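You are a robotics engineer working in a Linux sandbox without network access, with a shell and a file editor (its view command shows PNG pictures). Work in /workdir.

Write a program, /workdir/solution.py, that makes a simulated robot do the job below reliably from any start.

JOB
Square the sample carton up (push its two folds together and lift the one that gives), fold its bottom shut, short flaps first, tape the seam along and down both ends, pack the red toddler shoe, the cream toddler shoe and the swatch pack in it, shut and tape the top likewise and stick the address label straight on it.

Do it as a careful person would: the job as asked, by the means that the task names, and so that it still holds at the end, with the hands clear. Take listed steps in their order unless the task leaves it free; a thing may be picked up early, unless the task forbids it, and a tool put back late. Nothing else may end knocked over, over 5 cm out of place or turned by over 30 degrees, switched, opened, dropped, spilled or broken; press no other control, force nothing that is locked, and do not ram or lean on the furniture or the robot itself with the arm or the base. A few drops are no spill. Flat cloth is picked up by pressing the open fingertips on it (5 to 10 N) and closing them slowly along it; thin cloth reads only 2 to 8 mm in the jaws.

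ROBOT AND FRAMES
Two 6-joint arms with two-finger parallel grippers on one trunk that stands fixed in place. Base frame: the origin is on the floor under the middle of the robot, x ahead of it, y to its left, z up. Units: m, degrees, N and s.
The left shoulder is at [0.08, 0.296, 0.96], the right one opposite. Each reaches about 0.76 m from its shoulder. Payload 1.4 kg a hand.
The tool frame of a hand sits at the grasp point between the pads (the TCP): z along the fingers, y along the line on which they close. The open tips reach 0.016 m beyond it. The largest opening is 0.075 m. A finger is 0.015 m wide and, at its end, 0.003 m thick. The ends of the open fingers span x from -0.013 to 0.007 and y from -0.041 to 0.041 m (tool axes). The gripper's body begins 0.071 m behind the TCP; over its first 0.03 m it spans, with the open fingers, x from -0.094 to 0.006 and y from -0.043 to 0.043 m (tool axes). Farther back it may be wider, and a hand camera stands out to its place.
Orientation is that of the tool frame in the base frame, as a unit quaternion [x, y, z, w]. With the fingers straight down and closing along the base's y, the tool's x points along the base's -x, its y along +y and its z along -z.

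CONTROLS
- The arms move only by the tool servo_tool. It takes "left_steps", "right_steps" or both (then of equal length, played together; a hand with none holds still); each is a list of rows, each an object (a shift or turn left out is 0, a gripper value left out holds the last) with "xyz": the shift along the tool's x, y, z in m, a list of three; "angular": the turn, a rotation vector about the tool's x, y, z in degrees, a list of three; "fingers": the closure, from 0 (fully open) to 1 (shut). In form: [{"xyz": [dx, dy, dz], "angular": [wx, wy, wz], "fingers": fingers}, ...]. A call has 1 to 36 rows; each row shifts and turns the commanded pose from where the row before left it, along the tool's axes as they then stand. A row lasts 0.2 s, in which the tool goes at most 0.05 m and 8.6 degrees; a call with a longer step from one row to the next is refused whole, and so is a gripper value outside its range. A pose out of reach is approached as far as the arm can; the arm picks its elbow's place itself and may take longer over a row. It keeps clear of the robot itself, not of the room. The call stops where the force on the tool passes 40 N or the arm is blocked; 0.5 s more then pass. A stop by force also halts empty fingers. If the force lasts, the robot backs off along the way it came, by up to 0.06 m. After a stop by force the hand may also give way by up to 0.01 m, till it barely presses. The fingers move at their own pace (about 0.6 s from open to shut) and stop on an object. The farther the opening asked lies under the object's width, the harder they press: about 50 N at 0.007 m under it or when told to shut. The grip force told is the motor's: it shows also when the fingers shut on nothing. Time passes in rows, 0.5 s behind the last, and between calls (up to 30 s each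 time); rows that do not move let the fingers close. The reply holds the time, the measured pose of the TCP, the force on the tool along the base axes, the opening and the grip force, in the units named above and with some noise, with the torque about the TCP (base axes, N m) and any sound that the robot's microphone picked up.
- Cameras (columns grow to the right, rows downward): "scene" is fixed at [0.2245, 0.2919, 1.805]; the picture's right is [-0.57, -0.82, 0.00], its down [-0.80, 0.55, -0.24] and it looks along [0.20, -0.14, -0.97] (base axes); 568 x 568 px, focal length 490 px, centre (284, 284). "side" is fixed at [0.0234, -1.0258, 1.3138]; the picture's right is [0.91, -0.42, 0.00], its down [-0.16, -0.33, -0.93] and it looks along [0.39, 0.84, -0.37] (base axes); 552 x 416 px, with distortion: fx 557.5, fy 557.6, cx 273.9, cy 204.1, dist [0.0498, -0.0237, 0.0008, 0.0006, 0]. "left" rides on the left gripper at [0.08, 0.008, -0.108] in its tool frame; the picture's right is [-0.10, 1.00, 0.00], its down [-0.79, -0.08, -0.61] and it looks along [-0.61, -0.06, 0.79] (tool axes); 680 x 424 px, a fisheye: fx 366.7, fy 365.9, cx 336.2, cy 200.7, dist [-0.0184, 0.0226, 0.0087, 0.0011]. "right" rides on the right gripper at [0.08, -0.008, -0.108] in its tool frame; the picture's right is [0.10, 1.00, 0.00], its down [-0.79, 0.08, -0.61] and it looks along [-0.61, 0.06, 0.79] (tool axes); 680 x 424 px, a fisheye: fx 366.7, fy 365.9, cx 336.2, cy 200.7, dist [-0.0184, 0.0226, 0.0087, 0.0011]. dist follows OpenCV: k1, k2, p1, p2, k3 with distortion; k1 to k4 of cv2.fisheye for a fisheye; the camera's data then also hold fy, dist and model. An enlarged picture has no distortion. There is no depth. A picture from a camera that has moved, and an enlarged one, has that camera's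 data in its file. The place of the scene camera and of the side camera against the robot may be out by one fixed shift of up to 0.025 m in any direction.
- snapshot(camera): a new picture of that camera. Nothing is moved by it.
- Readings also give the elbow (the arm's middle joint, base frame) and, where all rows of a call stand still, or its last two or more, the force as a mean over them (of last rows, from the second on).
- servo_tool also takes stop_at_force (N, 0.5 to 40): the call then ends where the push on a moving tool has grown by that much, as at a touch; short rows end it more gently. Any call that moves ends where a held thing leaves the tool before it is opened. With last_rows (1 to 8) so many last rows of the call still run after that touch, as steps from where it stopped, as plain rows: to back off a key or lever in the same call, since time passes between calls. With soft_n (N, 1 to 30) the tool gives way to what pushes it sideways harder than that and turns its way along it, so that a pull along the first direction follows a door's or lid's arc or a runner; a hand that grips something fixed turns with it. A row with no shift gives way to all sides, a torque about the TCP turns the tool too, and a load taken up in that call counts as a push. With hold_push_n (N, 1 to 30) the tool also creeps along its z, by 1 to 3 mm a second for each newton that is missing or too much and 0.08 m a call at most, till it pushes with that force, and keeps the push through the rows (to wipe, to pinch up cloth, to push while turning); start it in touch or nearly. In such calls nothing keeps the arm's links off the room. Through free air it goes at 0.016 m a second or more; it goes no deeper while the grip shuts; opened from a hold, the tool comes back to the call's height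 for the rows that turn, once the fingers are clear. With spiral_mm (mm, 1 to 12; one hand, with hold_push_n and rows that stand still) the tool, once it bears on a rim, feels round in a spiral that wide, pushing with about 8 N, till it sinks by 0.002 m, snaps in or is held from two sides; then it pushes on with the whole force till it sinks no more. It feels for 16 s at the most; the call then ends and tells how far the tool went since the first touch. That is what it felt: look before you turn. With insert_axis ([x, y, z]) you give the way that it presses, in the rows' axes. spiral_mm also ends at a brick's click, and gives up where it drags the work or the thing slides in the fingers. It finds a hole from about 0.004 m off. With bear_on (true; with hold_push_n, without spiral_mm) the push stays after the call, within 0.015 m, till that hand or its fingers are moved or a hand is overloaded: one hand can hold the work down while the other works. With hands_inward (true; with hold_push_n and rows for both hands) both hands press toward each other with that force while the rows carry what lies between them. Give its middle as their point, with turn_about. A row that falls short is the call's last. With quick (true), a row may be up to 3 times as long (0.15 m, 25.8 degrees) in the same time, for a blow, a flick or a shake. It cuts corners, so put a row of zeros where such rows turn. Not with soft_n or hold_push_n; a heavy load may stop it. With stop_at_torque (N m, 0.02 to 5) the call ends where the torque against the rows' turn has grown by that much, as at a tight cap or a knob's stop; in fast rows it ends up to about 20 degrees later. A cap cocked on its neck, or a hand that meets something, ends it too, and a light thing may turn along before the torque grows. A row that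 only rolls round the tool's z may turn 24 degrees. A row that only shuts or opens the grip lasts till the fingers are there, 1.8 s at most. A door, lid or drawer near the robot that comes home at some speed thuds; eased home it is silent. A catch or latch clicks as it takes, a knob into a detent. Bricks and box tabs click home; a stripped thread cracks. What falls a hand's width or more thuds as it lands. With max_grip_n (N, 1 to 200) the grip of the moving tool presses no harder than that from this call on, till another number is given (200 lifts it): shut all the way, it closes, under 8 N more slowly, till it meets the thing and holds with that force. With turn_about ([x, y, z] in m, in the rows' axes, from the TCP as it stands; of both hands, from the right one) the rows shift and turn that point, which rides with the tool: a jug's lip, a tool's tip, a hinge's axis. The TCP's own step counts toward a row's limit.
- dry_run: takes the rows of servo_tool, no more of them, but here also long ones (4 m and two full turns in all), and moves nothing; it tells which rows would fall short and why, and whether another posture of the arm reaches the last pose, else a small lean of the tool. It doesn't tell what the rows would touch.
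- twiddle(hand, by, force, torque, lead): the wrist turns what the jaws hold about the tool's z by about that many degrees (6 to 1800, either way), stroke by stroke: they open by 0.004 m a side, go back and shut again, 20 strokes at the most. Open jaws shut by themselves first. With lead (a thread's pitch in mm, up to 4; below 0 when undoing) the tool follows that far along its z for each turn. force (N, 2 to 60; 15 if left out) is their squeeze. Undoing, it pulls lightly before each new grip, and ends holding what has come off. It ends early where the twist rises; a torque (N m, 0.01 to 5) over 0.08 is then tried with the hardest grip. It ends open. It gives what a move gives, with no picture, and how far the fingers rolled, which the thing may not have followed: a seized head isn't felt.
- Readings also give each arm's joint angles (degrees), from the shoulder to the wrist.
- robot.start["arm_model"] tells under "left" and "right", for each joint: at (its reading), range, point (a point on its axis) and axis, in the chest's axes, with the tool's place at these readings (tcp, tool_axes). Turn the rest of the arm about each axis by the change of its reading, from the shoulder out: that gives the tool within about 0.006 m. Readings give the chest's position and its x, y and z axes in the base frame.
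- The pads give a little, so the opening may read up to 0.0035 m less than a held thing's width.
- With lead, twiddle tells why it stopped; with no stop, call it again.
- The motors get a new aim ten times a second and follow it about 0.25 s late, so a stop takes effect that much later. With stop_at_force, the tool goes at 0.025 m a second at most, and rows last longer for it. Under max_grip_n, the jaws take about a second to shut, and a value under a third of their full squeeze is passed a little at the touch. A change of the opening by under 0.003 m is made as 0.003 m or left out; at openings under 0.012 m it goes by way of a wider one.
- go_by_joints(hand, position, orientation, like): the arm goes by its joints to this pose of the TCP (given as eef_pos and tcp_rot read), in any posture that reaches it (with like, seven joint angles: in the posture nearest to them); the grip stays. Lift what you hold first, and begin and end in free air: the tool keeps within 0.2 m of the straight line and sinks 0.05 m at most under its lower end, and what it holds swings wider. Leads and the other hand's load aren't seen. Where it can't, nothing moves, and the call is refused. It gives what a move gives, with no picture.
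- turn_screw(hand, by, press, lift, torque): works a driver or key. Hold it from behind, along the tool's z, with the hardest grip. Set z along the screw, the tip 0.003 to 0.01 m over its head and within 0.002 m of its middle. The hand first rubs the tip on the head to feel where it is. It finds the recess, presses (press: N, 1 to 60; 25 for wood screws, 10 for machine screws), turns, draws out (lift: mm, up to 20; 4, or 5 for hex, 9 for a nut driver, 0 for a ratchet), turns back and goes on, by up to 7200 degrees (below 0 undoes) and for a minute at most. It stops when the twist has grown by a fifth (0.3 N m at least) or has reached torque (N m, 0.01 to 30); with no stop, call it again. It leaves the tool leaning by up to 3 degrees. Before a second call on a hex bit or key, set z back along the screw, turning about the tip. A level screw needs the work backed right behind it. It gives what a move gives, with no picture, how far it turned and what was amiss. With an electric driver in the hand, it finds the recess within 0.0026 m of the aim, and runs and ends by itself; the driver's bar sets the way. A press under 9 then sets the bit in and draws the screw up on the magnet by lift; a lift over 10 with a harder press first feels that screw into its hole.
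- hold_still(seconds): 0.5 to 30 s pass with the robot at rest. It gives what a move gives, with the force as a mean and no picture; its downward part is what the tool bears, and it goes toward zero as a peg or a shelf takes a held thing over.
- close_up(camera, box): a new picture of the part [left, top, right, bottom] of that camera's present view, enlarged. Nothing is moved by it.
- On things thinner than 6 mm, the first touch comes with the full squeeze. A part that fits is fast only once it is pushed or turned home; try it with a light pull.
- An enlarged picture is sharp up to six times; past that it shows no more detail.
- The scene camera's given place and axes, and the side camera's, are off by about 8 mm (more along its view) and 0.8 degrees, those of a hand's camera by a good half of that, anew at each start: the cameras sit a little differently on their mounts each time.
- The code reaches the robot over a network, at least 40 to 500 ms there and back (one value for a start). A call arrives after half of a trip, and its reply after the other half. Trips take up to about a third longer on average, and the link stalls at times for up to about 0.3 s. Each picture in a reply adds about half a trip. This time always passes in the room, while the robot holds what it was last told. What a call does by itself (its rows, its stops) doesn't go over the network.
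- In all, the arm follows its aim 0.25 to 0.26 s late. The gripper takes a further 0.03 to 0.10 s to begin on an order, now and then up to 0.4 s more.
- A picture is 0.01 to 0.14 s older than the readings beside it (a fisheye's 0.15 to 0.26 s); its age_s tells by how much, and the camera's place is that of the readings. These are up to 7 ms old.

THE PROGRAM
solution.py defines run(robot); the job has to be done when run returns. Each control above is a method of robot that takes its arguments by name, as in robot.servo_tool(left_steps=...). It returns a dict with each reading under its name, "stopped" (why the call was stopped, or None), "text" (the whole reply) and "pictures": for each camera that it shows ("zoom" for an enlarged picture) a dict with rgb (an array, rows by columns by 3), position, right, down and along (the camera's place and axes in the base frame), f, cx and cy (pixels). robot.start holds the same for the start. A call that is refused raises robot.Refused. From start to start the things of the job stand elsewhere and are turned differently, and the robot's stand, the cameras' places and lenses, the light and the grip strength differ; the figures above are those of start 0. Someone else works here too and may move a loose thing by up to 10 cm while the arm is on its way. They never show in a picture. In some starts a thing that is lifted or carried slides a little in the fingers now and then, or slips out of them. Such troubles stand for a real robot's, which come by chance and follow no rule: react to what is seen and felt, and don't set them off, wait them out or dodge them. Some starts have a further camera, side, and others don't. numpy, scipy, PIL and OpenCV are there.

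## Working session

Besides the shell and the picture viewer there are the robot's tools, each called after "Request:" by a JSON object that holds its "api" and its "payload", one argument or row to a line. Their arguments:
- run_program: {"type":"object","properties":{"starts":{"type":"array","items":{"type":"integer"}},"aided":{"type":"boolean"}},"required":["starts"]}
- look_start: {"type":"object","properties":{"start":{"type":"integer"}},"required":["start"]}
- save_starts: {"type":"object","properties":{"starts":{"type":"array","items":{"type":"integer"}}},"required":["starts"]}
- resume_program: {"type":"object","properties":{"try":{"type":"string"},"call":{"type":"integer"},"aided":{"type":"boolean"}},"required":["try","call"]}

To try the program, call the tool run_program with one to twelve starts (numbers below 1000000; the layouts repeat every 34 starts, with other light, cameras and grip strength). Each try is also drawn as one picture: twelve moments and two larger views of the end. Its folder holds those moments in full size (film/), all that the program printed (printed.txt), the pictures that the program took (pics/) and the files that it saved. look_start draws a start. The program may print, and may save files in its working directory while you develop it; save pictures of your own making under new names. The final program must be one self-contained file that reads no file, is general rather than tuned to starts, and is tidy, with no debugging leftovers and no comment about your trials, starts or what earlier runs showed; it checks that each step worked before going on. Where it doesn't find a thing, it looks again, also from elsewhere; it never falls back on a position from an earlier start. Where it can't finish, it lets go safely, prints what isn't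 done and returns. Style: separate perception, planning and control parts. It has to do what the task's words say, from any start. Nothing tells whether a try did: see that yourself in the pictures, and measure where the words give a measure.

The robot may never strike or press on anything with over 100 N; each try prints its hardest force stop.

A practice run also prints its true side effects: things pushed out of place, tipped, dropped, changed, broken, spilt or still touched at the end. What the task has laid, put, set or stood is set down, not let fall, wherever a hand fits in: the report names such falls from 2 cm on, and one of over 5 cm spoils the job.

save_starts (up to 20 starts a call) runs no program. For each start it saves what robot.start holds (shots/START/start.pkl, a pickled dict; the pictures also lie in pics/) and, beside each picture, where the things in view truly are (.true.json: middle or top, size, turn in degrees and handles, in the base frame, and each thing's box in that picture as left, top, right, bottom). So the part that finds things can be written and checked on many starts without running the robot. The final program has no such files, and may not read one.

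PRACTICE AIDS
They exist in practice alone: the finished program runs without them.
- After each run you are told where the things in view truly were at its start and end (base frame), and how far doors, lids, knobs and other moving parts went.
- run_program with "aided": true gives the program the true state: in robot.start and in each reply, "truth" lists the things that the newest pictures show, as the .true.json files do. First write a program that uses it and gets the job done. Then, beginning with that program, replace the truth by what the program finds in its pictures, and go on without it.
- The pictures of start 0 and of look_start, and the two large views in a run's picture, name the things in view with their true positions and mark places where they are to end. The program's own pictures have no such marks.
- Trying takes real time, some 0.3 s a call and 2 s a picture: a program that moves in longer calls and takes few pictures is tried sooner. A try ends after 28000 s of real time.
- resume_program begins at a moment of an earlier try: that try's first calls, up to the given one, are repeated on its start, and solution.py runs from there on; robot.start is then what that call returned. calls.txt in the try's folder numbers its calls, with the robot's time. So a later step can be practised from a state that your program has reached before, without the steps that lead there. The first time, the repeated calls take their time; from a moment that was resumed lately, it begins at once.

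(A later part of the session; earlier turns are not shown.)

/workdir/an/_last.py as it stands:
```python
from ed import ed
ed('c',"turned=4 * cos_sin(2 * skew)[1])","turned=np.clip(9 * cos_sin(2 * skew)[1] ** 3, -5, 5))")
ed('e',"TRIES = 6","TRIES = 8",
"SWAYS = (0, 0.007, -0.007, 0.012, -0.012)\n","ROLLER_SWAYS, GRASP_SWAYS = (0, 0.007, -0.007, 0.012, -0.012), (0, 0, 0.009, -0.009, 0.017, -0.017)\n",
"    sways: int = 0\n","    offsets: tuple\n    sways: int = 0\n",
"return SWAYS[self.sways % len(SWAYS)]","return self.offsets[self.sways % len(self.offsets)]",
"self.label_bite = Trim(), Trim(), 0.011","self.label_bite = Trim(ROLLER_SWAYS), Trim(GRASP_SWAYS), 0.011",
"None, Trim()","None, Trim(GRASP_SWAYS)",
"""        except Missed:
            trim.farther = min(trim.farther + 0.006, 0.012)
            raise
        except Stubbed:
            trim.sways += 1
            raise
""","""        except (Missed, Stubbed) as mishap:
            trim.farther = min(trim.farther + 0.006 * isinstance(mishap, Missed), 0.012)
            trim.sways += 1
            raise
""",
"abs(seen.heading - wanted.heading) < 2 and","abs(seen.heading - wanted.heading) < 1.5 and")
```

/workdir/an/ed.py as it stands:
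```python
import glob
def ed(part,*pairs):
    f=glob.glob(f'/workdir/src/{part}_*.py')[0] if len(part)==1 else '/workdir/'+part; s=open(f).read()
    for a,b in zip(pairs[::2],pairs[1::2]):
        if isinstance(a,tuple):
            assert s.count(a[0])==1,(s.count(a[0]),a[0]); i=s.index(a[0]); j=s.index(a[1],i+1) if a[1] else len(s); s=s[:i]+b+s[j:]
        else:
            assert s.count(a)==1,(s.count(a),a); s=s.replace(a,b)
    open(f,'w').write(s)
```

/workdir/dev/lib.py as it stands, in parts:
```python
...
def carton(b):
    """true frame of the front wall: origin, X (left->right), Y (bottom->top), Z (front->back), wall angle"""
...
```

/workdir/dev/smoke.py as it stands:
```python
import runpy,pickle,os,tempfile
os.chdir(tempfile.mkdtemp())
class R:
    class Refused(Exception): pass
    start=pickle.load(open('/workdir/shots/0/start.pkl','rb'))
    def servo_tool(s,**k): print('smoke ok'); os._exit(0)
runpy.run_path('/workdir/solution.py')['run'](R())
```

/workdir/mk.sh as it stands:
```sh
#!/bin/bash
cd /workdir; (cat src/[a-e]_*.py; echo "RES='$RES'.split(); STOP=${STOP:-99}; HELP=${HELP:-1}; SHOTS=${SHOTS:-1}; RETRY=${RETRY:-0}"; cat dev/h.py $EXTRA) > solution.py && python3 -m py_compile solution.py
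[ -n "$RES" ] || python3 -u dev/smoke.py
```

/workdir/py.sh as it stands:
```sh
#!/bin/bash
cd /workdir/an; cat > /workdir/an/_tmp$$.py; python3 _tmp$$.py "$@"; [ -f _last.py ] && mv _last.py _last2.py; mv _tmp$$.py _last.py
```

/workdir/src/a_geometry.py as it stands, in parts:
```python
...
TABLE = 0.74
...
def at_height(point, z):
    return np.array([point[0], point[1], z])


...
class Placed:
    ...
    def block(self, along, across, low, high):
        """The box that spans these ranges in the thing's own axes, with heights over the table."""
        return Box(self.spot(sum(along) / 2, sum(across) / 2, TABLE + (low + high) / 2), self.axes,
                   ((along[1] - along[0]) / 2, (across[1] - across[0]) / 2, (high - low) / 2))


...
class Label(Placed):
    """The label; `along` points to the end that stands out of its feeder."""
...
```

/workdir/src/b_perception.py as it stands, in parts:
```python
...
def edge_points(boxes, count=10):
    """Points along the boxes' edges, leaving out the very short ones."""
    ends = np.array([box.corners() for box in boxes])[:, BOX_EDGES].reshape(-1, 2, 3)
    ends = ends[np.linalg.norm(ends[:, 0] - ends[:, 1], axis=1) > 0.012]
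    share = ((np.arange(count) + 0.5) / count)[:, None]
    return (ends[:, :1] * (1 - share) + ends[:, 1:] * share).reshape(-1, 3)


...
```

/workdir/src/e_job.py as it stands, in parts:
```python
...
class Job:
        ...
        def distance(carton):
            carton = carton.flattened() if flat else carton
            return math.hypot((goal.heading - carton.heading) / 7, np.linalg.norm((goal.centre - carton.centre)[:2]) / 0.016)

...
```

```bash
cd /workdir && sed -n 330,590p src/b_perception.py; tail -3 /tmp/fake_before.txt
```

```text
    points, step = middle + rims @ axes.T + offsets[..., None] * axes[:, 2], 0.0012 * axes[:, 2]
    contrasts = [look.at(image, points + step) - look.at(image, points - step) for image in (np.log(look.bright) / 2, look.red, look.yellow)]
    sharpness = np.tanh(np.linalg.norm(contrasts, axis=0) / 0.2).mean(1) - (droops / 60) ** 2 - (slides / 0.06) ** 2
    best = sharpness.argmax()
    return (droops[best], slides[best] * axes[:, 2]) if sharpness[best] > 0.45 else (0.0, ZERO)


def heel_share(look, shoe, mask):
    return look.at(mask, [shoe.spot(-back, aside, TABLE + 0.03) for back in np.linspace(0.01, 0.055, 10) for aside in (-0.008, 0, 0.008)]).mean()


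def as_shoe(look, mask, insole=None):
    """The part of a mask that has the size of a shoe and covers the insole, which shows at the heel's end.

    The heel stands higher than the toe, so in a slanting view the shoe seems longer and turned.
    """
    for part, place, length, width in look.patches(mask, TABLE + 0.02, 0.0035):
        slant = (place.centre - look.view.origin) / (look.view.origin[2] - TABLE)
        along, across, _ = np.abs(slant @ place.axes)
        if (0.125 - 0.015 * along < length < 0.157 + 0.045 * along and 0.041 < width < 0.062 + 0.015 * across and in_reach(place)
                and (insole is None or part[insole].mean() > 0.8)):
            points = look.view.on_level(np.argwhere(part)[:, ::-1], TABLE + 0.02)[:, :2]
            shoe = Shoe(place.centre, heading_of(np.linalg.eigh(np.cov(points.T))[1][:, 1]))
            shoe = replace(shoe, centre=shoe.centre + shoe.across * ((points.mean(0) - shoe.centre[:2]) @ shoe.across[:2]))
            shoe = max((shoe, shoe.moved(0, 0, 180)), key=lambda shoe: heel_share(look, shoe, ~look.reddish if insole is None else insole))
            return shoe.moved(0, 0, 15 * slant @ shoe.across - 2)
    return None


def find_red_shoe(look):
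    """Its brown insole tells it from the gun's handle."""
    uppers = [hull(part) for part, *_ in look.patches(look.clean(look.reddish, gaps=0.004), TABLE + 0.02, 0.0015)]
    for mask in [look.reddish | look.brown, look.reddish | look.brown & look.clean(look.reddish, gaps=0.025), *uppers]:
        shoe = as_shoe(look, look.clean(look.clean(mask, gaps=0.004), 0.004))
        if shoe and heel_share(look, shoe, ~look.reddish) > 0.3:
            return shoe
    return find_overturned_shoe(look)


def find_cream_shoe(look):
    """Its brown insole tells where it is; a little more yellow than the table, or a sharp edge, tells its outline."""
    yellow = cv2.GaussianBlur(look.yellow, (0, 0), 1.5)
    edge = np.abs(cv2.GaussianBlur(look.bright, (0, 0), 3) - look.bright)
    for insole, place, length, width in look.patches(look.clean(look.brown, 0.002, 0.002), TABLE + 0.025, 0.0005):
        rim = morph(insole, cv2.MORPH_DILATE, 0.008 / look.view.pixel_size(place.centre)) & ~insole
        if length < 0.095 and width < 0.045 and length > 1.6 * width and in_reach(place) and look.reddish[rim].mean() < 0.1:
            table = np.median(look.at(yellow, place.centre + turn(UP, np.arange(0, 360, 10)) @ (0.07, 0, 0)))
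            for step, sharp in itertools.product((0.04, 0.03, 0.055, 0.022), (0.06, 0.035)):
                shoe = as_shoe(look, look.clean(np.any(list(itertools.islice(blobs(look.clean(
                    (yellow > table + step) | (edge > sharp) | insole, gaps=0.002)), 12)), axis=0), 0.007), insole)
                if shoe:
                    return shoe
    return find_overturned_shoe(look)


def find_overturned_shoe(look):
    """A shoe that has fallen over shows its dark sole, which is broader toward the toe."""
    sole = (look.bright < 0.25) & ~look.reddish
    for part, place, length, width in look.patches(look.clean((look.bright < 0.35) | look.reddish, 0.003), TABLE + 0.03, 0.003):
        rim = morph(part, cv2.MORPH_DILATE, 0.015 / look.pixel) & ~part
        alone = look.view.shows(np.argwhere(part)[:, ::-1]).all() and not look.hidden[part].any() and (look.bright[rim] > 0.45).mean() > 0.77
        if alone and 0.128 < length < 0.162 and 0.036 < width < 0.06 and in_reach(place) and sole[part].mean() > 0.3:
            middle = look.view.on_level(np.argwhere(part).mean(0)[::-1], place.centre[2])
            return Shoe(place.centre, place.heading + 180 * ((middle - place.centre) @ place.along < 0))
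    return None


def find_swatch(look):
    """The pack is blue at both ends of its white band."""
    mask = look.clean(look.blue, 0.002)
    ends = [patch for patch in look.patches(mask, TABLE + Swatch.SIZE[2], 0.0003) if in_reach(patch[1]) and patch[2] < 0.09]
    for first, second in itertools.combinations_with_replacement(ends, 2):
        _, place, length, width = next(look.patches(hull(first[0] | second[0]), TABLE + Swatch.SIZE[2]))
        if abs(length - Swatch.SIZE[0]) < 0.012 and abs(width - Swatch.SIZE[1]) < 0.012:
            return Swatch(place.centre, place.heading)
    return None


def find_label_on_feeder(look):
    """The label is the bright tongue that reaches into the dark top of the feeder."""
    top = TABLE + Label.FEEDER_HEIGHT
    dark = look.clean(look.dark, 0.004)
    for part, place, length, width in look.patches(dark, top, 0.004):
        if not (length < 0.19 and width > 0.1 and in_reach(place)):
            continue
        for _, tongue, *size in look.patches(look.clean(hull(part) & ~part, 0.01), top, 0.004):
            ways = [(Label(tongue.centre, wrap(tongue.heading + 90 * quarter)), size[quarter % 2] / 2) for quarter in range(4)]
            label, half = min(ways, key=lambda way: look.at(part, [way[0].spot(way[1] + out, aside, top) for out in (0.003, 0.007, 0.011)
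                                                                  for aside in (-0.02, 0, 0.02)]).mean())
            label = replace(label, centre=label.spot(Label.HALF[0] - half, 0, top))
            free_end = look.view.silhouette([label.block((0.025, 0.1), (-0.07, 0.07), 0.074, 0.076)])
            shown = copy.copy(look)
            shown.hidden = look.hidden | free_end
            x, agreement = shown.fit(~part, lambda x: nudged(label, x).sheet(), 3, reach=0.006)
            if agreement > 0.75:
                return nudged(label, x)
    return None


def find_label_on_carton(look, carton):
    """The label on the shut carton, or None, and the carton, which may have been nudged."""
    x, agreement = look.fit(filled(look.clean(look.brown, 0.002, 0.005)), lambda x: nudged(carton, x).boxes(), 3)
    carton = nudged(carton, x) if agreement > 0.55 else carton
    height = carton.top - TABLE
    top = look.view.silhouette([carton.block((-LENGTH / 2, LENGTH / 2), (-WIDTH / 2 - BOARD, WIDTH / 2 + BOARD), height, height)])
    mask = look.clean(look.clean(top & (look.red + look.yellow < 0.18) & (look.bright > 0.5), gaps=0.004), 0.004)
    for _, place, *_ in look.patches(mask, carton.top + 0.002, 0.003):
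        label = Label(place.centre, carton.heading)
        x, agreement = look.fit(mask, lambda x: nudged(label, x).sheet(), 3)
        if agreement > 0.55:
            return nudged(label, x), carton
    return None, carton


def is_background(views):
    """Whether a point of the tool shows the table in a hand's first view and card in its second, rather than a held thing."""
    first, second = (cv2.getRectSubPix(view.rgb, (15, 9), view.project(point).tolist()).mean((0, 1)) + 4 for view, point in views)
    red, _, blue = second / first
    return first[2] > 0.5 * np.percentile(views[0][0].rgb[..., 2], 90) and blue < 0.6 and red > 1.2 * blue


def find_table_edge(look):
    """The table's front edge, as x = slope * y + offset: the line along which its bright top meets something darker."""
    lines = np.array(list(itertools.product(np.arange(-0.3, 0.3, 0.015), np.arange(0.14, 0.42, 0.004))))
    ys = np.arange(-0.6, 0.6, 0.02)
    points = (lines[:, :1] * ys + lines[:, 1:])[..., None] * AHEAD + ys[:, None] * LEFTWARD + TABLE * UP
    inner, outer = (look.at(look.bright, points + AHEAD * step) for step in (0.011, -0.003))
    return tuple(lines[(np.log(inner / outer).clip(0, 0.2) * (inner > 0.6)).mean(1).argmax()])


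def find_fingertips(looks, camera):
    """The open fingertips in a hand's camera (placed in the tool frame): the top of what is dark in all of its looks."""
    fingers = morph(np.max([look.bright for look in looks], axis=0) < 0.42, cv2.MORPH_OPEN, 1)
    expected = camera.project(Calibration.FINGERTIPS)
    rows, columns = np.nonzero(np.any([part for part in itertools.islice(blobs(fingers), 2) if part[-60:].any()] or [fingers], axis=0))
    tips = []
    for column, _ in expected:
        near = np.abs(columns - column) < 70
        if not near.any():
            return None
        end = near & (rows < rows[near].min() + 3)
        tips.append((columns[end].mean(), rows[near].min() - 0.5))
    return np.array(tips) if np.abs(tips - expected).max() < 65 else None


class Calibration:
    """Finds the errors of the arms' readings and of the cameras' places from the flat carton's outline in many looks."""
    FINGERTIPS = np.array([[0.005, -0.039, 0.016], [0.005, 0.039, 0.016]])
    FLAT_SPREAD = [0.03, 0.03, 3]
    SCENE_SPREAD = [0.014] * 3 + [0.6] * 3 + [1]
    HAND_SPREAD = [0.45, 0.25, 0.4, 2.3, 1.6, 2.0] + [0.0063] * 3 + [0.003, 0.003, 0.0075] + [0.35] * 3 + [1]

    def __init__(self, flat, scene_look, hand_looks):
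        """hand_looks holds for each hand a list of (look, joint angles)."""
        self.start, self.scene_look, self.hand_looks = flat, scene_look, hand_looks
        self.spread = np.array(self.FLAT_SPREAD + self.SCENE_SPREAD + self.HAND_SPREAD * 2)
        self.cameras, self.tips = {}, {}
        for hand, looks in hand_looks.items():
            view, (tcp, axes, _, _) = looks[0][0].view, forward(hand, looks[0][1])
            self.cameras[hand] = view.placed(axes.T @ (view.origin - tcp), axes.T @ view.axes)
            self.tips[hand] = find_fingertips([look for look, _ in looks], self.cameras[hand])
        self.looks = [scene_look] + [look for hand in SIDE for look, _ in hand_looks[hand]]
        self._unpack(np.zeros(len(self.spread)))
        self.distances = [signed_distance(self._carton_mask(look)) for look in self.looks]

    def _carton_mask(self, look):
        expected = look.view.silhouette(self.start.boxes())
        mask = morph(morph(look.card, cv2.MORPH_OPEN, 3), cv2.MORPH_CLOSE, 5)
        return np.any([part for part in itertools.islice(blobs(mask), 4) if expected[part].mean() > 0.4] or [mask], axis=0)

    def _unpack(self, x):
        flat, scene, *hands = np.split(x * self.spread, (3, 10, 26))
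        self.flat = self.start.moved(*flat)
        self.scene_error = scene[:3], from_rotvec(scene[3:6])
        view = self.scene_look.view
        self.views = [view.placed(view.origin + scene[:3], self.scene_error[1] @ view.axes)]
        self.arm_error, self.mount_error, self.tip_misfit, self.spills = {}, {}, [], [scene[6]]
        for hand, values in zip(SIDE, hands):
            offsets, shift, slide, twist, spill = np.split(values, (6, 9, 12, 15))
            self.spills += [*spill] * len(self.hand_looks[hand])
            self.arm_error[hand] = offsets, shift
            camera = self.cameras[hand]
            camera = camera.placed(camera.origin + camera.axes @ slide, camera.axes @ from_rotvec(twist))
            self.mount_error[hand] = camera.origin - self.cameras[hand].origin, camera.axes @ self.cameras[hand].axes.T
            tcps, frames, _, _ = forward(hand, np.array([joints for _, joints in self.hand_looks[hand]]) + offsets)
            self.views += [camera.placed(tcp + shift + axes @ camera.origin, axes @ camera.axes) for tcp, axes in zip(tcps, frames)]
            if self.tips[hand] is not None:
                self.tip_misfit.append((camera.project(self.FINGERTIPS) - self.tips[hand]).ravel() / 2)

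    def solve(self):
        """Sets flat, scene_error, arm_error and mount_error; gives the share of all outlines that agrees."""
        x = np.zeros(len(self.spread))
        covers = [signed_distance(morph(look.dark, cv2.MORPH_OPEN, 5) | look.hidden) for look in self.looks]
        for scale, weight in ((40, 0.05), (20, 0.1), (8, 0.25), (3, 0.4), (1.5, 0.25)):
            points = edge_points(self.flat.boxes())
            chosen = [outline_of(view, self.flat.boxes()) & (sample(cover, view.project(points)) > min(scale, 15) + 3)
                      for view, cover in zip(self.views, covers)]

            def misfit(x):
                self._unpack(x)
                points = edge_points(self.flat.boxes())
                return np.concatenate([sample(distance, view.project(points[seen])) + spill
                                       for view, distance, spill, seen in zip(self.views, self.distances, self.spills, chosen)])

            def residuals(x):
                off = misfit(x)
                return np.concatenate([weight * off / np.sqrt(1 + (off / scale) ** 2), *self.tip_misfit, x])

            x = least_squares(residuals, x, max_nfev=8, ftol=2e-3).x
            off = misfit(x)
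        return float(np.mean(np.abs(off) < 2.5))


class Eyes:
    """Takes the pictures, with the measured errors of the cameras' places taken out."""

    def __init__(self, robot):
        self.robot = robot
        self.scene = View(robot.start['pictures']['scene'])
        self.white = table_white(self.scene)
        self.scene_error = ZERO, EYE
        self.mount_error = {hand: (ZERO, EYE) for hand in SIDE}

    def overview(self, balls):
        self.scene = View(self.robot.snapshot(camera='scene')['pictures']['scene'])
        self.white = table_white(self.scene)
        return Look(self._righted(self.scene), self.white, balls)

    def zoom(self, centre, radius, balls):
        view = self._righted(self.scene)
        middle, half = view.project(centre), radius / view.pixel_size(centre)
        size = np.array(view.rgb.shape[1::-1])
        box = np.r_[np.clip(middle - half, 0, size - 20), np.clip(middle + half, 20, size)].round().astype(int)
        return Look(self._righted(View(self.robot.close_up(camera='scene', box=box.tolist())['pictures']['zoom'])), self.white, balls)

    def as_read(self, hand):
        """A hand camera's look, from where the readings put it."""
        view = View(self.robot.snapshot(camera=hand)['pictures'][hand])
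        return Look(view, table_white(view))

    def hand_view(self, hand, pose, read_pose):
        (tcp, axes), (read_tcp, read_axes), (slide, twist) = pose, read_pose, self.mount_error[hand]
        view = View(self.robot.snapshot(camera=hand)['pictures'][hand])
        return view.placed(tcp + axes @ (read_axes.T @ (view.origin - read_tcp) + slide), axes @ twist @ read_axes.T @ view.axes)

    @staticmethod
    def from_above(view):
        """A hand camera's look, redrawn as if that camera looked straight down."""
        down = View(dict(rgb=view.rgb, position=view.origin, right=-LEFTWARD, down=-AHEAD, along=-UP, f=420, cx=360, cy=360))
        pixels = view.project(down.on_level(np.indices((720, 720)).T, TABLE))
        down.rgb = cv2.remap(view.rgb, pixels.astype(np.float32), None, cv2.INTER_LINEAR)
        return Look(down, table_white(view))

    def _righted(self, view):
        shift, twist = self.scene_error
        return view.placed(view.origin + shift, twist @ view.axes)
real	12m52.485s
user	25m9.414s
sys	0m7.224s
```

```bash
cd /workdir && ./py.sh <<'E'
from ed import ed
ed('c', '''        outline = edge_points([carton.block((-length, length), (-width, width), 0.02, 0.02)])
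''', '''        outline = edge_points([carton.block((-length, length), (-width, width), 0.02, 0.02 if flat else Label.FEEDER_HEIGHT)])
''',
'''        spot = at_height(liked[:2] + shift, TABLE + 0.02)
        return [5 * max(radius - box.distance(spot), 0) for box in boxes] + list(shift)
''', '''        axis = np.array([at_height(liked[:2] + shift, TABLE + up) for up in (0.02, Label.FEEDER_HEIGHT)])
        return [5 * max(radius - box.distance(axis).min(), 0) for box in boxes] + list(shift)
''')
E
diff -r src bak/src_c19a; cd an; (time python3 fake.py) > /tmp/fake_after.txt 2>&1 &
sleep 1; echo started
```

```text
diff -r src/c_planning.py bak/src_c19a/c_planning.py
80c80
<         outline = edge_points([carton.block((-length, length), (-width, width), 0.02, 0.02 if flat else Label.FEEDER_HEIGHT)])
---
>         outline = edge_points([carton.block((-length, length), (-width, width), 0.02, 0.02)])
466,467c466,467
<         axis = np.array([at_height(liked[:2] + shift, TABLE + up) for up in (0.02, Label.FEEDER_HEIGHT)])
<         return [5 * max(radius - box.distance(axis).min(), 0) for box in boxes] + list(shift)
---
>         spot = at_height(liked[:2] + shift, TABLE + 0.02)
>         return [5 * max(radius - box.distance(spot), 0) for box in boxes] + list(shift)
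started
```

```bash
cd /workdir && HELP=0 SHOTS=0 RETRY=1 ./mk.sh; cat dev/h.py; cat t.sh u.sh v.sh
```

```text
smoke ok

# ---------------- dev harness ----------------
import sys as _sys, pickle as _pk, time as _time, traceback as _tb, os as _os
np.set_printoptions(precision=3, suppress=True, linewidth=200)
_logf = None
_print = print
def _p(*a):
    _print(*a, file=_logf, flush=True)
def _print2(*a):
    _p('!!', *a); _print(*a)
class _Rec:
    def __init__(s, robot, calls):
        s._r = robot; s.Refused = robot.Refused; s._f = open('log.pkl', 'wb'); s.calls = calls; s.start = robot.start; s.T = {}; s.fresh = set(); s.npic = 0; s.time = 0
        s._note(robot.start); _pk.dump(('start', {'call': calls}, s._code(robot.start)), s._f)
    def _note(s, r):
        s.time = r.get('time', s.time); s.fresh = set()
        for t in r.get('truth') or []:
            n = t['name']
            if n == 'toddler shoe': n = 'red shoe' if t['size'][2] < 0.0445 else 'cream shoe'
            n = n.replace('sample carton ', ''); s.T[n] = t; s.fresh.add(n)
    @staticmethod
    def _code(r): return {**r, 'pictures': {k: {**p, 'rgb': cv2.imencode('.png', np.asarray(p['rgb'], np.uint8))[1]} for k, p in r.get('pictures', {}).items()}}
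    def __getattr__(s, name):
        def call(**kw):
            r = getattr(s._r, name)(**kw); s.calls += 1; s._note(r); _pk.dump((name, kw, s._code(r)), s._f); s._f.flush()
            if r.get('pictures'): _p('   pic', s.calls, name, kw['camera'])
            return r
        return call
def _true_carton(T, fresh):
    th = [abs(o - T[k]['now']) for k, o in (('right wall', 0), ('left wall', 0), ('back wall', 180)) if k in fresh]
    def fit(t):
        c, s = cos_sin(t); u = np.array([c, 0, s]); n = np.array([-s, 0, c]); A = []; B = []
        mid = {'front': np.zeros(3), 'left': np.array([-.12, 0, .0018]) + .085 * u + .0018 * n, 'right': np.array([.12, 0, .0018]) + .085 * u - .0018 * n, 'back': .17 * u + [0, 0, .0036]}
        for k, m in mid.items():
            if k + ' wall' in fresh: A.append(m); B.append(T[k + ' wall']['centre'])
            for e, sg in (('bottom', -1), ('top', 1)):
                if f'{k} {e} flap' in fresh: A.append(m + LEFTWARD * sg * (.0505 if k in ('front', 'back') else .0468)); B.append(T[f'{k} {e} flap']['pivot'])
        if len(A) < 3 or np.linalg.svd(np.array(A) - np.mean(A, 0))[1][1] < .02: return None
        A = np.array(A); B = np.array(B); R, e = Rotation.align_vectors(B - B.mean(0), A - A.mean(0)); R = R.as_matrix()
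        return e, B.mean(0) + R @ (.085 * u + [0, 0, .0018] - A.mean(0)), R, t
    return fit(th[0] if th else 90)
def _mm(v): return '[' + ' '.join('%d' % round(x * 1000) for x in v) + ']'
def _state(r):
    c = _true_carton(r.T, r.fresh); g = lambda k: '%d' % r.T[k]['now'] if k in r.fresh else '-'
    return ('c%s h%d t%d w%d ' % (_mm(c[1]), heading_of(c[2][:, 0]), math.degrees(math.asin(np.clip(c[2][2, 1], -1, 1))), c[3]) if c else '') + ' '.join(e[0] + ':' + ','.join(g(f'{k} {e} flap') for k in ('left', 'right', 'front', 'back')) for e in ('bottom', 'top'))
_TRUE = {'gun': ('red tape gun', Gun, 0, 360), 'label': ('address label', Label, -90, 360), 'red shoe': ('red shoe', Shoe, 0, 180), 'cream shoe': ('cream shoe', Shoe, 0, 180), 'swatch pack': ('swatch pack', Swatch, 0, 180)}
def _held(r, job):
    k = job.held and _TRUE[job.held.name][0]
    if k not in r.fresh: return ''
    tcp, R = job.arms.pose(job.held.hand); t = r.T[k]
    return 'H%s' % _mm((t['centre'] - tcp) @ R) + (' y%d t%d' % (t['yaw'], t['tilt']) if job.held.name != 'gun' else '')
def _hook(r, job):
    G = globals(); move = Arms.move
    def move2(self, paths, *a, **k):
        f = _sys._getframe(1); tag = []
        while f and len(tag) < 3:
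            if isinstance(f.f_locals.get('self'), Job) or f.f_code.co_name == 'settle': tag.append(f.f_code.co_name)
            ph = f.f_locals.get('phases') or getattr(f.f_locals.get('stroke'), 'phases', None)
            if isinstance(ph, dict):
                tag += [n.upper() for n, p in ph.items() if p is paths or n == f.f_locals.get('name')]; break
            f = f.f_back
        try: move(self, paths, *a, **k)
        finally:
            _p('%3d %4ds %-24s' % (r.calls, r.time, '.'.join(tag)), ' '.join('%s%s%s' % (h[0], _mm(self.lag(h)), 'f%d' % np.linalg.norm(self.aim[h].push) if self.aim[h].push.any() else '') for h in paths), _state(r), _held(r, job), ' '.join(w for w in self.heard.replace(',', ' ').split() if w.isalpha()))
    Arms.move = move2
    grip = Arms.grip
    def grip2(self, hand, opening, *a):
        if SHOTS and not opening: r.snapshot(camera=hand)
        if SHOTS and opening and job.held: r.snapshot(camera=hand)
        grip(self, hand, opening, *a); tcp, R = self.pose(hand)
        n = min((n for n in r.T if n in [v[0] for v in _TRUE.values()]), key=lambda n: np.linalg.norm(tcp - r.T[n]['centre']), default=None)
        _p('%3d grip %s %.3f -> %.4f' % (r.calls, hand, opening, self.opening(hand)), n and (n, n in r.fresh, 'in tool', _mm((r.T[n]['centre'] - tcp) @ R), 'at', _mm(r.T[n]['centre']), r.T[n]['yaw'], r.T[n]['tilt']))
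    Arms.grip = grip2
    def diff(tag, f, t, per):
        bad = f is None or t is not None and (np.linalg.norm((f.centre - t.centre)[:2]) > .014 or abs(wrap(f.heading - t.heading, per)) > 8)
        _p('   SEE', tag, 'NONE' if f is None else '%s %.1f' % (_mm(f.centre[:2]), f.heading), 'err %s %.1f' % (_mm((f.centre - t.centre)[:2]), wrap(f.heading - t.heading, per)) if f and t else '', 'shear %.0f' % f.shear if getattr(f, 'shear', 0) else '', 'BAD' * bool(bad and f))
        return bad
    li = Look.__init__; seef = open('see.pkl', 'wb')
    def li2(self, view, white, balls=()): li(self, view, white, balls); self.args = white, balls, r.calls
    Look.__init__ = li2
    def rec(name, look, args, f, t):
        d = lambda o: o and (type(o).__name__, vars(o))
        _pk.dump((name, look.view.origin, look.view.axes, *look.args, [d(a) for a in args], d(f), d(t)), seef); seef.flush()
    def finder(name, fn):
        def find(look):
            f = fn(look); k, C, o, per = _TRUE[name]; t = C(np.array(r.T[k]['centre']), r.T[k]['yaw'] + o) if k in r.T else None
            rec(name, look, (), f, t)
            if name == 'gun' and (f and f.cant or k in r.fresh and r.T[k]['tilt']): _p('   CANT', f and f.cant, 'true', k in r.fresh and (r.T[k]['tilt'], r.T[k]['centre'], r.T[k]['yaw'], r.T[k]['handles'][0][2]))
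            if t and not f and not (look.view.shows(look.view.project(t.centre)) and look.at(look.hidden, [t.centre])[0] < .5): return f
            return t if diff(name, f, t, per) and HELP and t else f
        return find
    for n in FINDERS: FINDERS[n] = finder(n, FINDERS[n])
    fc = G['find_carton']
    def fc2(look, e, *a, **k):
        t0 = _time.process_time(); f = fc(look, e, *a, **k); c = _true_carton(r.T, r.fresh)
        a = (e, *a); e = f or e; t = c and replace(e, centre=c[1], heading=e.heading + wrap(heading_of(c[2][:, 0]) - e.heading, 180))
        rec('carton', look, a, f, t); free = look.hidden[look.view.silhouette(e.boxes())].mean() < .05
        return t if diff('carton %.1fs' % (_time.process_time() - t0), f, t, 180) and HELP and t and (f or free) else f
    G['find_carton'] = fc2
    fl = G['find_label_on_carton']; ib = G['is_background']
    def fl2(look, e):
        f, c = fl(look, e); k = r.T['address label']; t = Label(np.array(k['centre']), k['yaw'] - 90); rec('label over', look, (e,), f, t); tc = _true_carton(r.T, set(r.T))
        diff('label over %s z%d t%d dh %s true dh %.1f' % (_mm((t.centre - c.centre)[:2] @ c.axes[:2, :2]), (t.centre[2] - c.top) * 1000, k['tilt'], f and round(f.heading - c.heading, 1), wrap(t.heading - heading_of(tc[2][:, 0]), 180)), f, t, 180); return f, c
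    G['find_label_on_carton'] = fl2
    fh = G['find_held_gun']
    def fh2(look, m, a):
        d, s = fh(look, m, a); _p('   HELD droop %.1f slide %.1f' % (d, s @ a[:, 2] * 1000)); _pk.dump(('held', look.view.origin, look.view.axes, *look.args, m, a, vars(job.carton)), seef); seef.flush(); return d, s
    G['find_held_gun'] = fh2
    def ib2(views):
        a, b = (cv2.getRectSubPix(v.rgb, (15, 9), v.project(p).tolist()).mean((0, 1)) + 4 for v, p in views); _p('   BG', views[0][0].project(views[0][1]).round(), (b / a).round(2)); return ib(views)
    G['is_background'] = ib2
    take = Job.lift
    def take2(self, *a):
        take(self, *a)
        if SHOTS: r.snapshot(camera=self.held.hand)
    Job.lift = take2
    ready = Job.ready
    def ready2(self, plan):
        s = ready(self, plan); _p('   PLAN strain %.2f' % s.strain); return s
    Job.ready = ready2
    fr = G['find_route']
    def fr2(*a):
        t0 = _time.process_time(); w = fr(*a)
        if w[1] > .002: _p('   ROUTE', a[0], 'fails by %.3f %.1fs' % (w[1], _time.process_time() - t0))
        return w
    G['find_route'] = fr2
    solve = Calibration.solve
    def solve2(self):
        a = solve(self); c = _true_carton(r.T, r.fresh); _p('   CAL %.2f' % a, _mm(self.scene_error[0]), {h: (o.round(1), _mm(s)) for h, (o, s) in self.arm_error.items()}, c and _mm((self.flat.centre - c[1])[:2])); return a
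    Calibration.solve = solve2
_CLASSES = {n: c for n, c in list(globals().items()) if isinstance(c, type) and c.__module__ == __name__}
def _blank_job():
    G = globals(); A, E = Arms, Eyes; G['Arms'] = G['Eyes'] = lambda r: None
    j = Job(None); G['Arms'], G['Eyes'] = A, E; return j
def run(robot):
    global _logf
    _logf = open('trace.txt', 'w'); r = _Rec(robot, int(RES[1]) if RES else 0); first = 0
    class P(_pk.Pickler):
        def persistent_id(s, o): return 'robot' if o is r else o.__name__ if isinstance(o, type) and _CLASSES.get(o.__name__) is o else None
    class U(_pk.Unpickler):
        def persistent_load(s, i): return r if i == 'robot' else _CLASSES[i]
    if RES: first, job, r.T = U(open(f'/workdir/runs/{RES[0]}/ck{RES[1]}.pkl', 'rb')).load()
    else: job = Job(r)
    for k in ('carton', 'station'):
        c = getattr(job, k)
        if isinstance(c, Carton) and len(c.upper) == 2: setattr(job, k, replace(c, upper=c.upper + c.upper[1:], lower=c.lower + c.lower[1:]))
    for k, v in vars(Job(r) if not RES else _blank_job()).items(): vars(job).setdefault(k, v)
    vars(job.roller_trim).setdefault('offsets', ROLLER_SWAYS); vars(job.grasp_trim).setdefault('offsets', GRASP_SWAYS)
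    globals()['TRIES'] = TRIES if RETRY else 1; globals()['print'] = _print2; _hook(r, job); t0 = _time.time()
    for i, (name, step) in list(enumerate(job.steps()))[first:STOP]:
        job.arms.reading = {k: v for k, v in job.arms.reading.items() if k != 'pictures'}; job.eyes.scene.rgb = job.eyes.scene.rgb[..., :0]
        P(open(f'ck{r.calls}.pkl', 'wb')).dump((i, job, r.T)); _p(f'=== {i} {name} (call {r.calls}, real {_time.time() - t0:.0f}s)')
        try: step()
        except Exception as e:
            _p(_tb.format_exc()[-900:] if not isinstance(e, Trouble) else 'TROUBLE %s' % e); print('FAILED', i, name, repr(e)[:200]); r.snapshot(camera='scene'); return
    print('done', r.time)
#!/bin/bash
# t.sh NNN S from to [regex]: compact trace between two calls
awk -v a=$3 -v b=$4 '{if($1+0>0)c=$1+0; if($1=="pic")c=$2+0} c>=a&&c<=b' /workdir/runs/$1_start$2/trace.txt | grep -v '^ *[0-9]* *[0-9]*s settle' | grep -E "${5:-.}" | sed -E 's/follow.travel/f/; s/tape_left_half/T/; s/stand_aside/aside/; s/\.tries//; s/ +/ /g; s/^ ?([0-9]+) [0-9]+s/\1/; s/ [bt]:[-01,]*( |$)/ /g; s/ [bt]:[-01,]*( |$)/ /g; s/close_up scene|snapshot//' | cut -c1-170
#!/bin/bash
/workdir/t.sh "$@" | sed -E 's/ w(89|9[012])//; s/ t-?(89|90) / /; s/ b:(89|90|-),(89|90|-),(89|90|-),(89|90|-)//; s/\.ROUND\././' | awk '{k=""; if(match($0,/ c\[[^]]*\] h-?[0-9]*/)){k=substr($0,RSTART,RLENGTH); if(k==p) $0=substr($0,1,RSTART-1) substr($0,RSTART+RLENGTH); p=k} if(match($0,/ t:[-0-9,]*/)){k=substr($0,RSTART,RLENGTH); if(k==q) $0=substr($0,1,RSTART-1) substr($0,RSTART+RLENGTH); q=k} print}' | cut -c1-125
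#!/bin/bash
# v.sh RUN START STEP [exclude regex] : compact trace of one step
sed -n "/=== $3 /,/=== $(($3+1)) /p" /workdir/runs/$1_start$2/trace.txt | grep -Ev "pic |settle|follow|come\.|===${4:+|$4}" | sed -E 's/ b:[-0-9,]*//g; s/ +[0-9]+s / /; s/ t-?[0-9]+ w[0-9]+//; s/fold\.//; s/ +/ /g; s/ 79[123]\]/]/; s/tape_left_half/T/; s/lay_strip/L/; s/take2\.//' | awk '{k=""; if(match($0,/ c\[[^]]*\] h-?[0-9]*/)){k=substr($0,RSTART,RLENGTH); if(k==p) $0=substr($0,1,RSTART-1) substr($0,RSTART+RLENGTH); p=k} if(match($0,/ t:[-0-9,]*/)){k=substr($0,RSTART,RLENGTH); if(k==q) $0=substr($0,1,RSTART-1) substr($0,RSTART+RLENGTH); q=k} print}' | cut -c1-${W:-100}
```

Request:
{"api": "run_program", "payload": {
  "starts": [147,150,151,154,155],
  "aided": true
}}

```text
start 147: the program ran to its end; ended at 1598 s after 591 calls; force stops 0; side effects: none; picture: runs/082_start147/film.png
truly, at the start (base frame, m): toddler shoe middle [0.376, 0.325, 0.762], turned -4.0 degrees; sample carton inside top [0.426, -0.022, 0.828], turned -99.0 degrees; toddler shoe middle [0.399, 0.449, 0.763], turned 105.0 degrees; swatch pack middle [0.597, 0.436, 0.752], turned 135.0 degrees; address label middle [0.497, -0.405, 0.815], turned -115.0 degrees; red tape gun middle [0.468, 0.16, 0.769], turned 14.0 degrees; sample carton left bottom flap middle [0.387, 0.02, 0.749], turned to 0.0 degrees (shut 90.0, open 0.0); label feeder middle [0.521, -0.416, 0.777], turned -115.0 degrees; sample carton right bottom flap middle [0.35, -0.217, 0.745], turned to -0.0 degrees (shut 90.0, open 0.0); sample carton front bottom flap middle [0.378, -0.014, 0.742], turned to 0.0 degrees (shut 90.0, open 0.0); sample carton back bottom flap middle [0.352, -0.182, 0.752], turned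 to 0.0 degrees (shut 90.0, open 0.0); sample carton right wall middle [0.439, -0.231, 0.745], turned to 2.0 degrees (shut 90.0, open 0.0); sample carton left wall middle [0.476, 0.006, 0.749], turned to 2.0 degrees (shut 90.0, open 0.0); sample carton back wall middle [0.444, -0.196, 0.752], turned to 178.0 degrees (shut 90.0, open 0.0); sample carton right top flap middle [0.528, -0.245, 0.745], turned to -0.0 degrees (shut 90.0, open 0.0); sample carton back top flap middle [0.537, -0.211, 0.752], turned to 0.0 degrees (shut 90.0, open 0.0)
truly, at the end (base frame, m): sample carton middle [0.325, -0.165, 0.792], turned 66.0 degrees; toddler shoe middle [0.388, -0.148, 0.768], turned 67.0 degrees; sample carton inside top [0.404, -0.201, 0.748], turned 66.0 degrees; toddler shoe middle [0.448, -0.179, 0.768], turned -115.0 degrees; swatch pack middle [0.379, -0.277, 0.76], turned 65.0 degrees; address label middle [0.379, -0.158, 0.845], turned -29.0 degrees; sample carton left wall middle [0.354, -0.312, 0.792], turned to 89.6 degrees (shut 90.0, open 0.0); sample carton left top flap middle [0.372, -0.272, 0.839], turned to 89.9 degrees (shut 90.0, open 0.0); cream jar middle [0.301, -0.808, 0.763], turned -92.0 degrees; sample carton left bottom flap middle [0.372, -0.272, 0.745], turned to 89.7 degrees (shut 90.0, open 0.0); sample carton front top flap middle [0.364, -0.183, 0.843], turned to 90.0 degrees (shut 90.0, open 0.0); label feeder middle [0.52, -0.416, 0.777], turned -115.0 degrees; sample carton back top flap middle [0.444, -0.218, 0.843], turned to 90.2 degrees (shut 90.0, open 0.0)
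truly, parts that move: sample carton left bottom flap turns from 90 (shut) to 0 (open) degrees: 0 at the start, 0 to 148.1 on the way, 89.7 at the end; sample carton right bottom flap turns from 90 (shut) to 0 (open) degrees: -0 at the start, -0 to 163.9 on the way, 89.7 at the end; sample carton front bottom flap turns from 90 (shut) to 0 (open) degrees: 0 at the start, -0.1 to 90.9 on the way, 90 at the end; sample carton back bottom flap turns from 90 (shut) to 0 (open) degrees: 0 at the start, -4.8 to 90.9 on the way, 90 at the end; sample carton right wall turns from 90 (shut) to 0 (open) degrees: 2 at the start, 2 to 135 on the way, 89.6 at the end; sample carton left wall turns from 90 (shut) to 0 (open) degrees: 2 at the start, 2 to 135 on the way, 89.6 at the end; sample carton back wall turns from 90 (shut) to 0 (open) degrees: 178 at the start, 45 to 178 on the way, 90.4 at the end; sample carton right top flap turns from 90 (shut) to 0 (open) degrees: -0 at the start, -1.8 to 115 on the way, 89.9 at the end
Trying again: the fingers missed the swatch pack.
done 1597.3

start 150: the program ran to its end; ended at 1512 s after 569 calls; force stops 0; side effects: none; picture: runs/082_start150/film.png
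truly, at the start (base frame, m): toddler shoe middle [0.439, 0.289, 0.762], turned -5.0 degrees; sample carton inside top [0.427, -0.017, 0.828], turned -97.0 degrees; toddler shoe middle [0.572, 0.35, 0.763], turned 166.0 degrees; swatch pack middle [0.427, 0.465, 0.752], turned 52.0 degrees; address label middle [0.39, -0.406, 0.815], turned -97.0 degrees; label feeder middle [0.415, -0.409, 0.777], turned -97.0 degrees; sample carton right bottom flap middle [0.358, -0.215, 0.745], turned to -0.0 degrees (shut 90.0, open 0.0); sample carton back bottom flap middle [0.358, -0.18, 0.752], turned to 0.0 degrees (shut 90.0, open 0.0); sample carton back wall middle [0.451, -0.191, 0.752], turned to 178.0 degrees (shut 90.0, open 0.0); cream jar middle [0.245, -0.786, 0.763], turned -97.0 degrees; sample carton back top flap middle [0.544, -0.203, 0.752], turned to 0.0 degrees (shut 90.0, open 0.0); buffing brush middle [0.318, -0.83, 0.761], turned -93.0 degrees
truly, at the end (base frame, m): sample carton middle [0.372, -0.073, 0.792], turned 61.0 degrees; toddler shoe middle [0.437, -0.063, 0.768], turned 59.0 degrees; sample carton inside top [0.448, -0.116, 0.748], turned 61.0 degrees; toddler shoe middle [0.489, -0.092, 0.768], turned -121.0 degrees; swatch pack middle [0.417, -0.189, 0.76], turned -118.0 degrees; address label middle [0.413, -0.094, 0.845], turned -27.0 degrees; label feeder middle [0.415, -0.409, 0.777], turned -97.0 degrees; cream jar middle [0.245, -0.786, 0.763], turned -97.0 degrees; sample carton left wall middle [0.39, -0.22, 0.792], turned to 88.4 degrees (shut 90.0, open 0.0); buffing brush middle [0.318, -0.83, 0.761], turned -93.0 degrees; cream jar middle [0.236, -0.865, 0.763], turned -97.0 degrees
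truly, parts that move: sample carton right bottom flap turns from 90 (shut) to 0 (open) degrees: -0 at the start, -0 to 169.6 on the way, 89.7 at the end; sample carton back bottom flap turns from 90 (shut) to 0 (open) degrees: 0 at the start, -4.7 to 90.7 on the way, 90 at the end; sample carton back wall turns from 90 (shut) to 0 (open) degrees: 178 at the start, 45 to 178 on the way, 91.6 at the end; sample carton back top flap turns from 90 (shut) to 0 (open) degrees: 0 at the start, -1.5 to 90.3 on the way, 90.2 at the end; sample carton left bottom flap turns from 90 (shut) to 0 (open) degrees: 0 at the start, 0 to 153.5 on the way, 89.7 at the end; sample carton front bottom flap turns from 90 (shut) to 0 (open) degrees: 0 at the start, 0 to 90.5 on the way, 90 at the end; sample carton left wall turns from 90 (shut) to 0 (open) degrees: 2 at the start, 2 to 135 on the way, 88.4 at the end; sample carton left top flap turns from 90 (shut) to 0 (open) degrees: 0 at the start, 0 to 115.1 on the way, 89.9 at the end
Trying again: a long flap stands up again.
done 1511.2

start 151: the program ran to its end; ended at 1921 s after 716 calls; force stops 0; side effects: none; picture: runs/082_start151/film.png
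truly, at the start (base frame, m): toddler shoe middle [0.651, 0.368, 0.762], turned 7.0 degrees; sample carton inside top [0.323, -0.037, 0.828], turned -79.0 degrees; toddler shoe middle [0.297, 0.407, 0.763], turned 74.0 degrees; swatch pack middle [0.397, 0.338, 0.752], turned 37.0 degrees; address label middle [0.434, -0.396, 0.815], turned -118.0 degrees; sample carton left bottom flap middle [0.272, -0.011, 0.749], turned to 0.0 degrees (shut 90.0, open 0.0); sample carton front bottom flap middle [0.275, -0.046, 0.742], turned to 0.0 degrees (shut 90.0, open 0.0); red tape gun middle [0.445, 0.153, 0.769], turned 7.0 degrees; sample carton left wall middle [0.36, 0.005, 0.749], turned to 2.0 degrees (shut 90.0, open 0.0); sample carton back bottom flap middle [0.306, -0.213, 0.752], turned to 0.0 degrees (shut 90.0, open 0.0); sample carton left top flap middle [0.449, 0.022, 0.749], turned to 0.0 degrees (shut 90.0, open 0.0); sample carton back wall middle [0.399, -0.196, 0.752], turned to 178.0 degrees (shut 90.0, open 0.0); sample carton front top flap middle [0.459, -0.012, 0.742], turned to 0.0 degrees (shut 90.0, open 0.0); sample carton right bottom flap middle [0.317, -0.247, 0.745], turned to -0.0 degrees (shut 90.0, open 0.0); sample carton right wall middle [0.405, -0.231, 0.745], turned to 2.0 degrees (shut 90.0, open 0.0); sample carton back top flap middle [0.491, -0.179, 0.752], turned to 0.0 degrees (shut 90.0, open 0.0)
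truly, at the end (base frame, m): sample carton middle [0.381, -0.153, 0.792], turned 72.0 degrees; toddler shoe middle [0.439, -0.131, 0.768], turned 76.0 degrees; sample carton inside top [0.463, -0.18, 0.748], turned 72.0 degrees; toddler shoe middle [0.499, -0.139, 0.769], turned 72.0 degrees; swatch pack middle [0.448, -0.258, 0.76], turned -103.0 degrees; address label middle [0.43, -0.166, 0.845], turned -16.0 degrees; label feeder middle [0.457, -0.408, 0.777], turned -118.0 degrees; cream jar middle [0.241, -0.803, 0.763], turned -93.0 degrees; sample carton left wall middle [0.427, -0.295, 0.792], turned to 89.1 degrees (shut 90.0, open 0.0); sample carton left top flap middle [0.439, -0.254, 0.839], turned to 89.9 degrees (shut 90.0, open 0.0); buffing brush middle [0.316, -0.842, 0.761], turned -89.0 degrees
truly, parts that move: sample carton left bottom flap turns from 90 (shut) to 0 (open) degrees: 0 at the start, 0 to 160 on the way, 89.7 at the end; sample carton front bottom flap turns from 90 (shut) to 0 (open) degrees: 0 at the start, 0 to 90.9 on the way, 90 at the end; sample carton left wall turns from 90 (shut) to 0 (open) degrees: 2 at the start, 2 to 135 on the way, 89.1 at the end; sample carton back bottom flap turns from 90 (shut) to 0 (open) degrees: 0 at the start, -11.1 to 90.7 on the way, 90 at the end; sample carton left top flap turns from 90 (shut) to 0 (open) degrees: 0 at the start, 0 to 116.4 on the way, 89.9 at the end; sample carton back wall turns from 90 (shut) to 0 (open) degrees: 178 at the start, 45 to 178 on the way, 90.9 at the end; sample carton front top flap turns from 90 (shut) to 0 (open) degrees: 0 at the start, -2.8 to 90.3 on the way, 90.2 at the end; sample carton right bottom flap turns from 90 (shut) to 0 (open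) degrees: -0 at the start, -0 to 161.6 on the way, 89.7 at the end
Trying again: the red shoe is held too near its end.
Trying again: the roller has left the carton.
Trying again: the tape does not run down the end.
done 1921.0

start 154: the program ran to its end; ended at 1476 s after 542 calls; force stops 0; side effects: none; picture: runs/082_start154/film.png
truly, at the start (base frame, m): toddler shoe middle [0.422, 0.257, 0.762], turned -2.0 degrees; sample carton inside top [0.428, -0.049, 0.828], turned -94.0 degrees; toddler shoe middle [0.508, 0.386, 0.763], turned 136.0 degrees; swatch pack middle [0.637, 0.3, 0.752], turned -94.0 degrees; address label middle [0.413, -0.439, 0.815], turned -94.0 degrees; sample carton back bottom flap middle [0.368, -0.216, 0.752], turned to 0.0 degrees (shut 90.0, open 0.0); sample carton front bottom flap middle [0.379, -0.046, 0.742], turned to 0.0 degrees (shut 90.0, open 0.0); sample carton left bottom flap middle [0.385, -0.011, 0.749], turned to 0.0 degrees (shut 90.0, open 0.0); sample carton right bottom flap middle [0.37, -0.251, 0.745], turned to -0.0 degrees (shut 90.0, open 0.0); sample carton back wall middle [0.462, -0.222, 0.752], turned to 178.0 degrees (shut 90.0, open 0.0); sample carton left wall middle [0.475, -0.017, 0.749], turned to 2.0 degrees (shut 90.0, open 0.0); sample carton back top flap middle [0.555, -0.228, 0.752], turned to 0.0 degrees (shut 90.0, open 0.0); sample carton front top flap middle [0.566, -0.058, 0.742], turned to 0.0 degrees (shut 90.0, open 0.0); sample carton left top flap middle [0.564, -0.023, 0.749], turned to 0.0 degrees (shut 90.0, open 0.0); red tape gun middle [0.498, 0.135, 0.769], turned 6.0 degrees; label feeder middle [0.439, -0.441, 0.777], turned -94.0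 degrees
truly, at the end (base frame, m): sample carton middle [0.392, -0.067, 0.792], turned 64.0 degrees; toddler shoe middle [0.453, -0.058, 0.768], turned 62.0 degrees; sample carton inside top [0.47, -0.104, 0.748], turned 64.0 degrees; toddler shoe middle [0.516, -0.086, 0.768], turned -116.0 degrees; swatch pack middle [0.436, -0.176, 0.76], turned 66.0 degrees; address label middle [0.433, -0.085, 0.845], turned -28.0 degrees; label feeder middle [0.439, -0.441, 0.777], turned -93.0 degrees; cream jar middle [0.291, -0.827, 0.763], turned -94.0 degrees
truly, parts that move: sample carton back bottom flap turns from 90 (shut) to 0 (open) degrees: 0 at the start, -6.2 to 90.7 on the way, 90 at the end; sample carton front bottom flap turns from 90 (shut) to 0 (open) degrees: 0 at the start, 0 to 90.6 on the way, 90 at the end; sample carton left bottom flap turns from 90 (shut) to 0 (open) degrees: 0 at the start, 0 to 153.9 on the way, 89.7 at the end; sample carton right bottom flap turns from 90 (shut) to 0 (open) degrees: -0 at the start, -0 to 161.1 on the way, 89.7 at the end; sample carton back wall turns from 90 (shut) to 0 (open) degrees: 178 at the start, 45 to 178 on the way, 90.9 at the end; sample carton left wall turns from 90 (shut) to 0 (open) degrees: 2 at the start, 2 to 135 on the way, 89.1 at the end; sample carton back top flap turns from 90 (shut) to 0 (open) degrees: 0 at the start, -0.2 to 90.3 on the way, 90.2 at the end; sample carton front top flap turns from 90 (shut) to 0 (open) degrees: 0 at the start, 0 to 90.3 on the way, 90 at the end
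Trying again: the fingers do not get round the swatch pack.
done 1476.1

start 155: the program ran to its end; ended at 1548 s after 569 calls; force stops 0; side effects: none; picture: runs/082_start155/film.png
truly, at the start (base frame, m): toddler shoe middle [0.409, 0.349, 0.762], turned 2.0 degrees; sample carton inside top [0.442, 0.053, 0.828], turned -116.0 degrees; toddler shoe middle [0.435, 0.478, 0.763], turned -149.0 degrees; swatch pack middle [0.58, 0.446, 0.752], turned 51.0 degrees; address label middle [0.394, -0.405, 0.815], turned -66.0 degrees; label feeder middle [0.418, -0.394, 0.777], turned -66.0 degrees; red tape gun middle [0.474, 0.221, 0.769], turned 6.0 degrees; sample carton left bottom flap middle [0.416, 0.104, 0.749], turned to 0.0 degrees (shut 90.0, open 0.0); sample carton front bottom flap middle [0.397, 0.074, 0.742], turned to 0.0 degrees (shut 90.0, open 0.0); sample carton right wall middle [0.393, -0.152, 0.745], turned to 2.0 degrees (shut 90.0, open 0.0); sample carton left wall middle [0.497, 0.065, 0.749], turned to 2.0 degrees (shut 90.0, open 0.0); sample carton right bottom flap middle [0.312, -0.112, 0.745], turned to -0.0 degrees (shut 90.0, open 0.0); sample carton back wall middle [0.408, -0.12, 0.752], turned to 178.0 degrees (shut 90.0, open 0.0); sample carton back top flap middle [0.493, -0.16, 0.752], turned to 0.0 degrees (shut 90.0, open 0.0); sample carton back bottom flap middle [0.324, -0.079, 0.752], turned to 0.0 degrees (shut 90.0, open 0.0); cream jar middle [0.3, -0.753, 0.763], turned -91.0 degrees
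truly, at the end (base frame, m): sample carton middle [0.357, -0.086, 0.792], turned 63.0 degrees; toddler shoe middle [0.419, -0.075, 0.768], turned 58.0 degrees; sample carton inside top [0.435, -0.126, 0.748], turned 63.0 degrees; toddler shoe middle [0.48, -0.1, 0.768], turned -119.0 degrees; swatch pack middle [0.401, -0.201, 0.76], turned -118.0 degrees; address label middle [0.401, -0.108, 0.845], turned -31.0 degrees; label feeder middle [0.418, -0.394, 0.777], turned -66.0 degrees; cream jar middle [0.3, -0.753, 0.763], turned -91.0 degrees; sample carton left wall middle [0.379, -0.235, 0.792], turned to 90.3 degrees (shut 90.0, open 0.0); buffing brush middle [0.376, -0.79, 0.761], turned -87.0 degrees; cream jar middle [0.298, -0.833, 0.763], turned -91.0 degrees; sample carton left top flap middle [0.399, -0.196, 0.839], turned to 89.9 degrees (shut 90.0, open 0.0)
truly, parts that move: sample carton left bottom flap turns from 90 (shut) to 0 (open) degrees: 0 at the start, 0 to 165.4 on the way, 89.7 at the end; sample carton front bottom flap turns from 90 (shut) to 0 (open) degrees: 0 at the start, 0 to 90.7 on the way, 90 at the end; sample carton right wall turns from 90 (shut) to 0 (open) degrees: 2 at the start, 2 to 135 on the way, 90.3 at the end; sample carton left wall turns from 90 (shut) to 0 (open) degrees: 2 at the start, 2 to 135 on the way, 90.3 at the end; sample carton right bottom flap turns from 90 (shut) to 0 (open) degrees: -0 at the start, -0 to 157 on the way, 89.7 at the end; sample carton back wall turns from 90 (shut) to 0 (open) degrees: 178 at the start, 45 to 178 on the way, 89.7 at the end; sample carton back top flap turns from 90 (shut) to 0 (open) degrees: 0 at the start, -3.3 to 90.3 on the way, 90.2 at the end; sample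 carton back bottom flap turns from 90 (shut) to 0 (open) degrees: 0 at the start, -4 to 90.8 on the way, 90 at the end
Trying again: stopped in row 7 (right hand): the arm was blocked; the commanded pose is now the measured one.
done 1547.4
```

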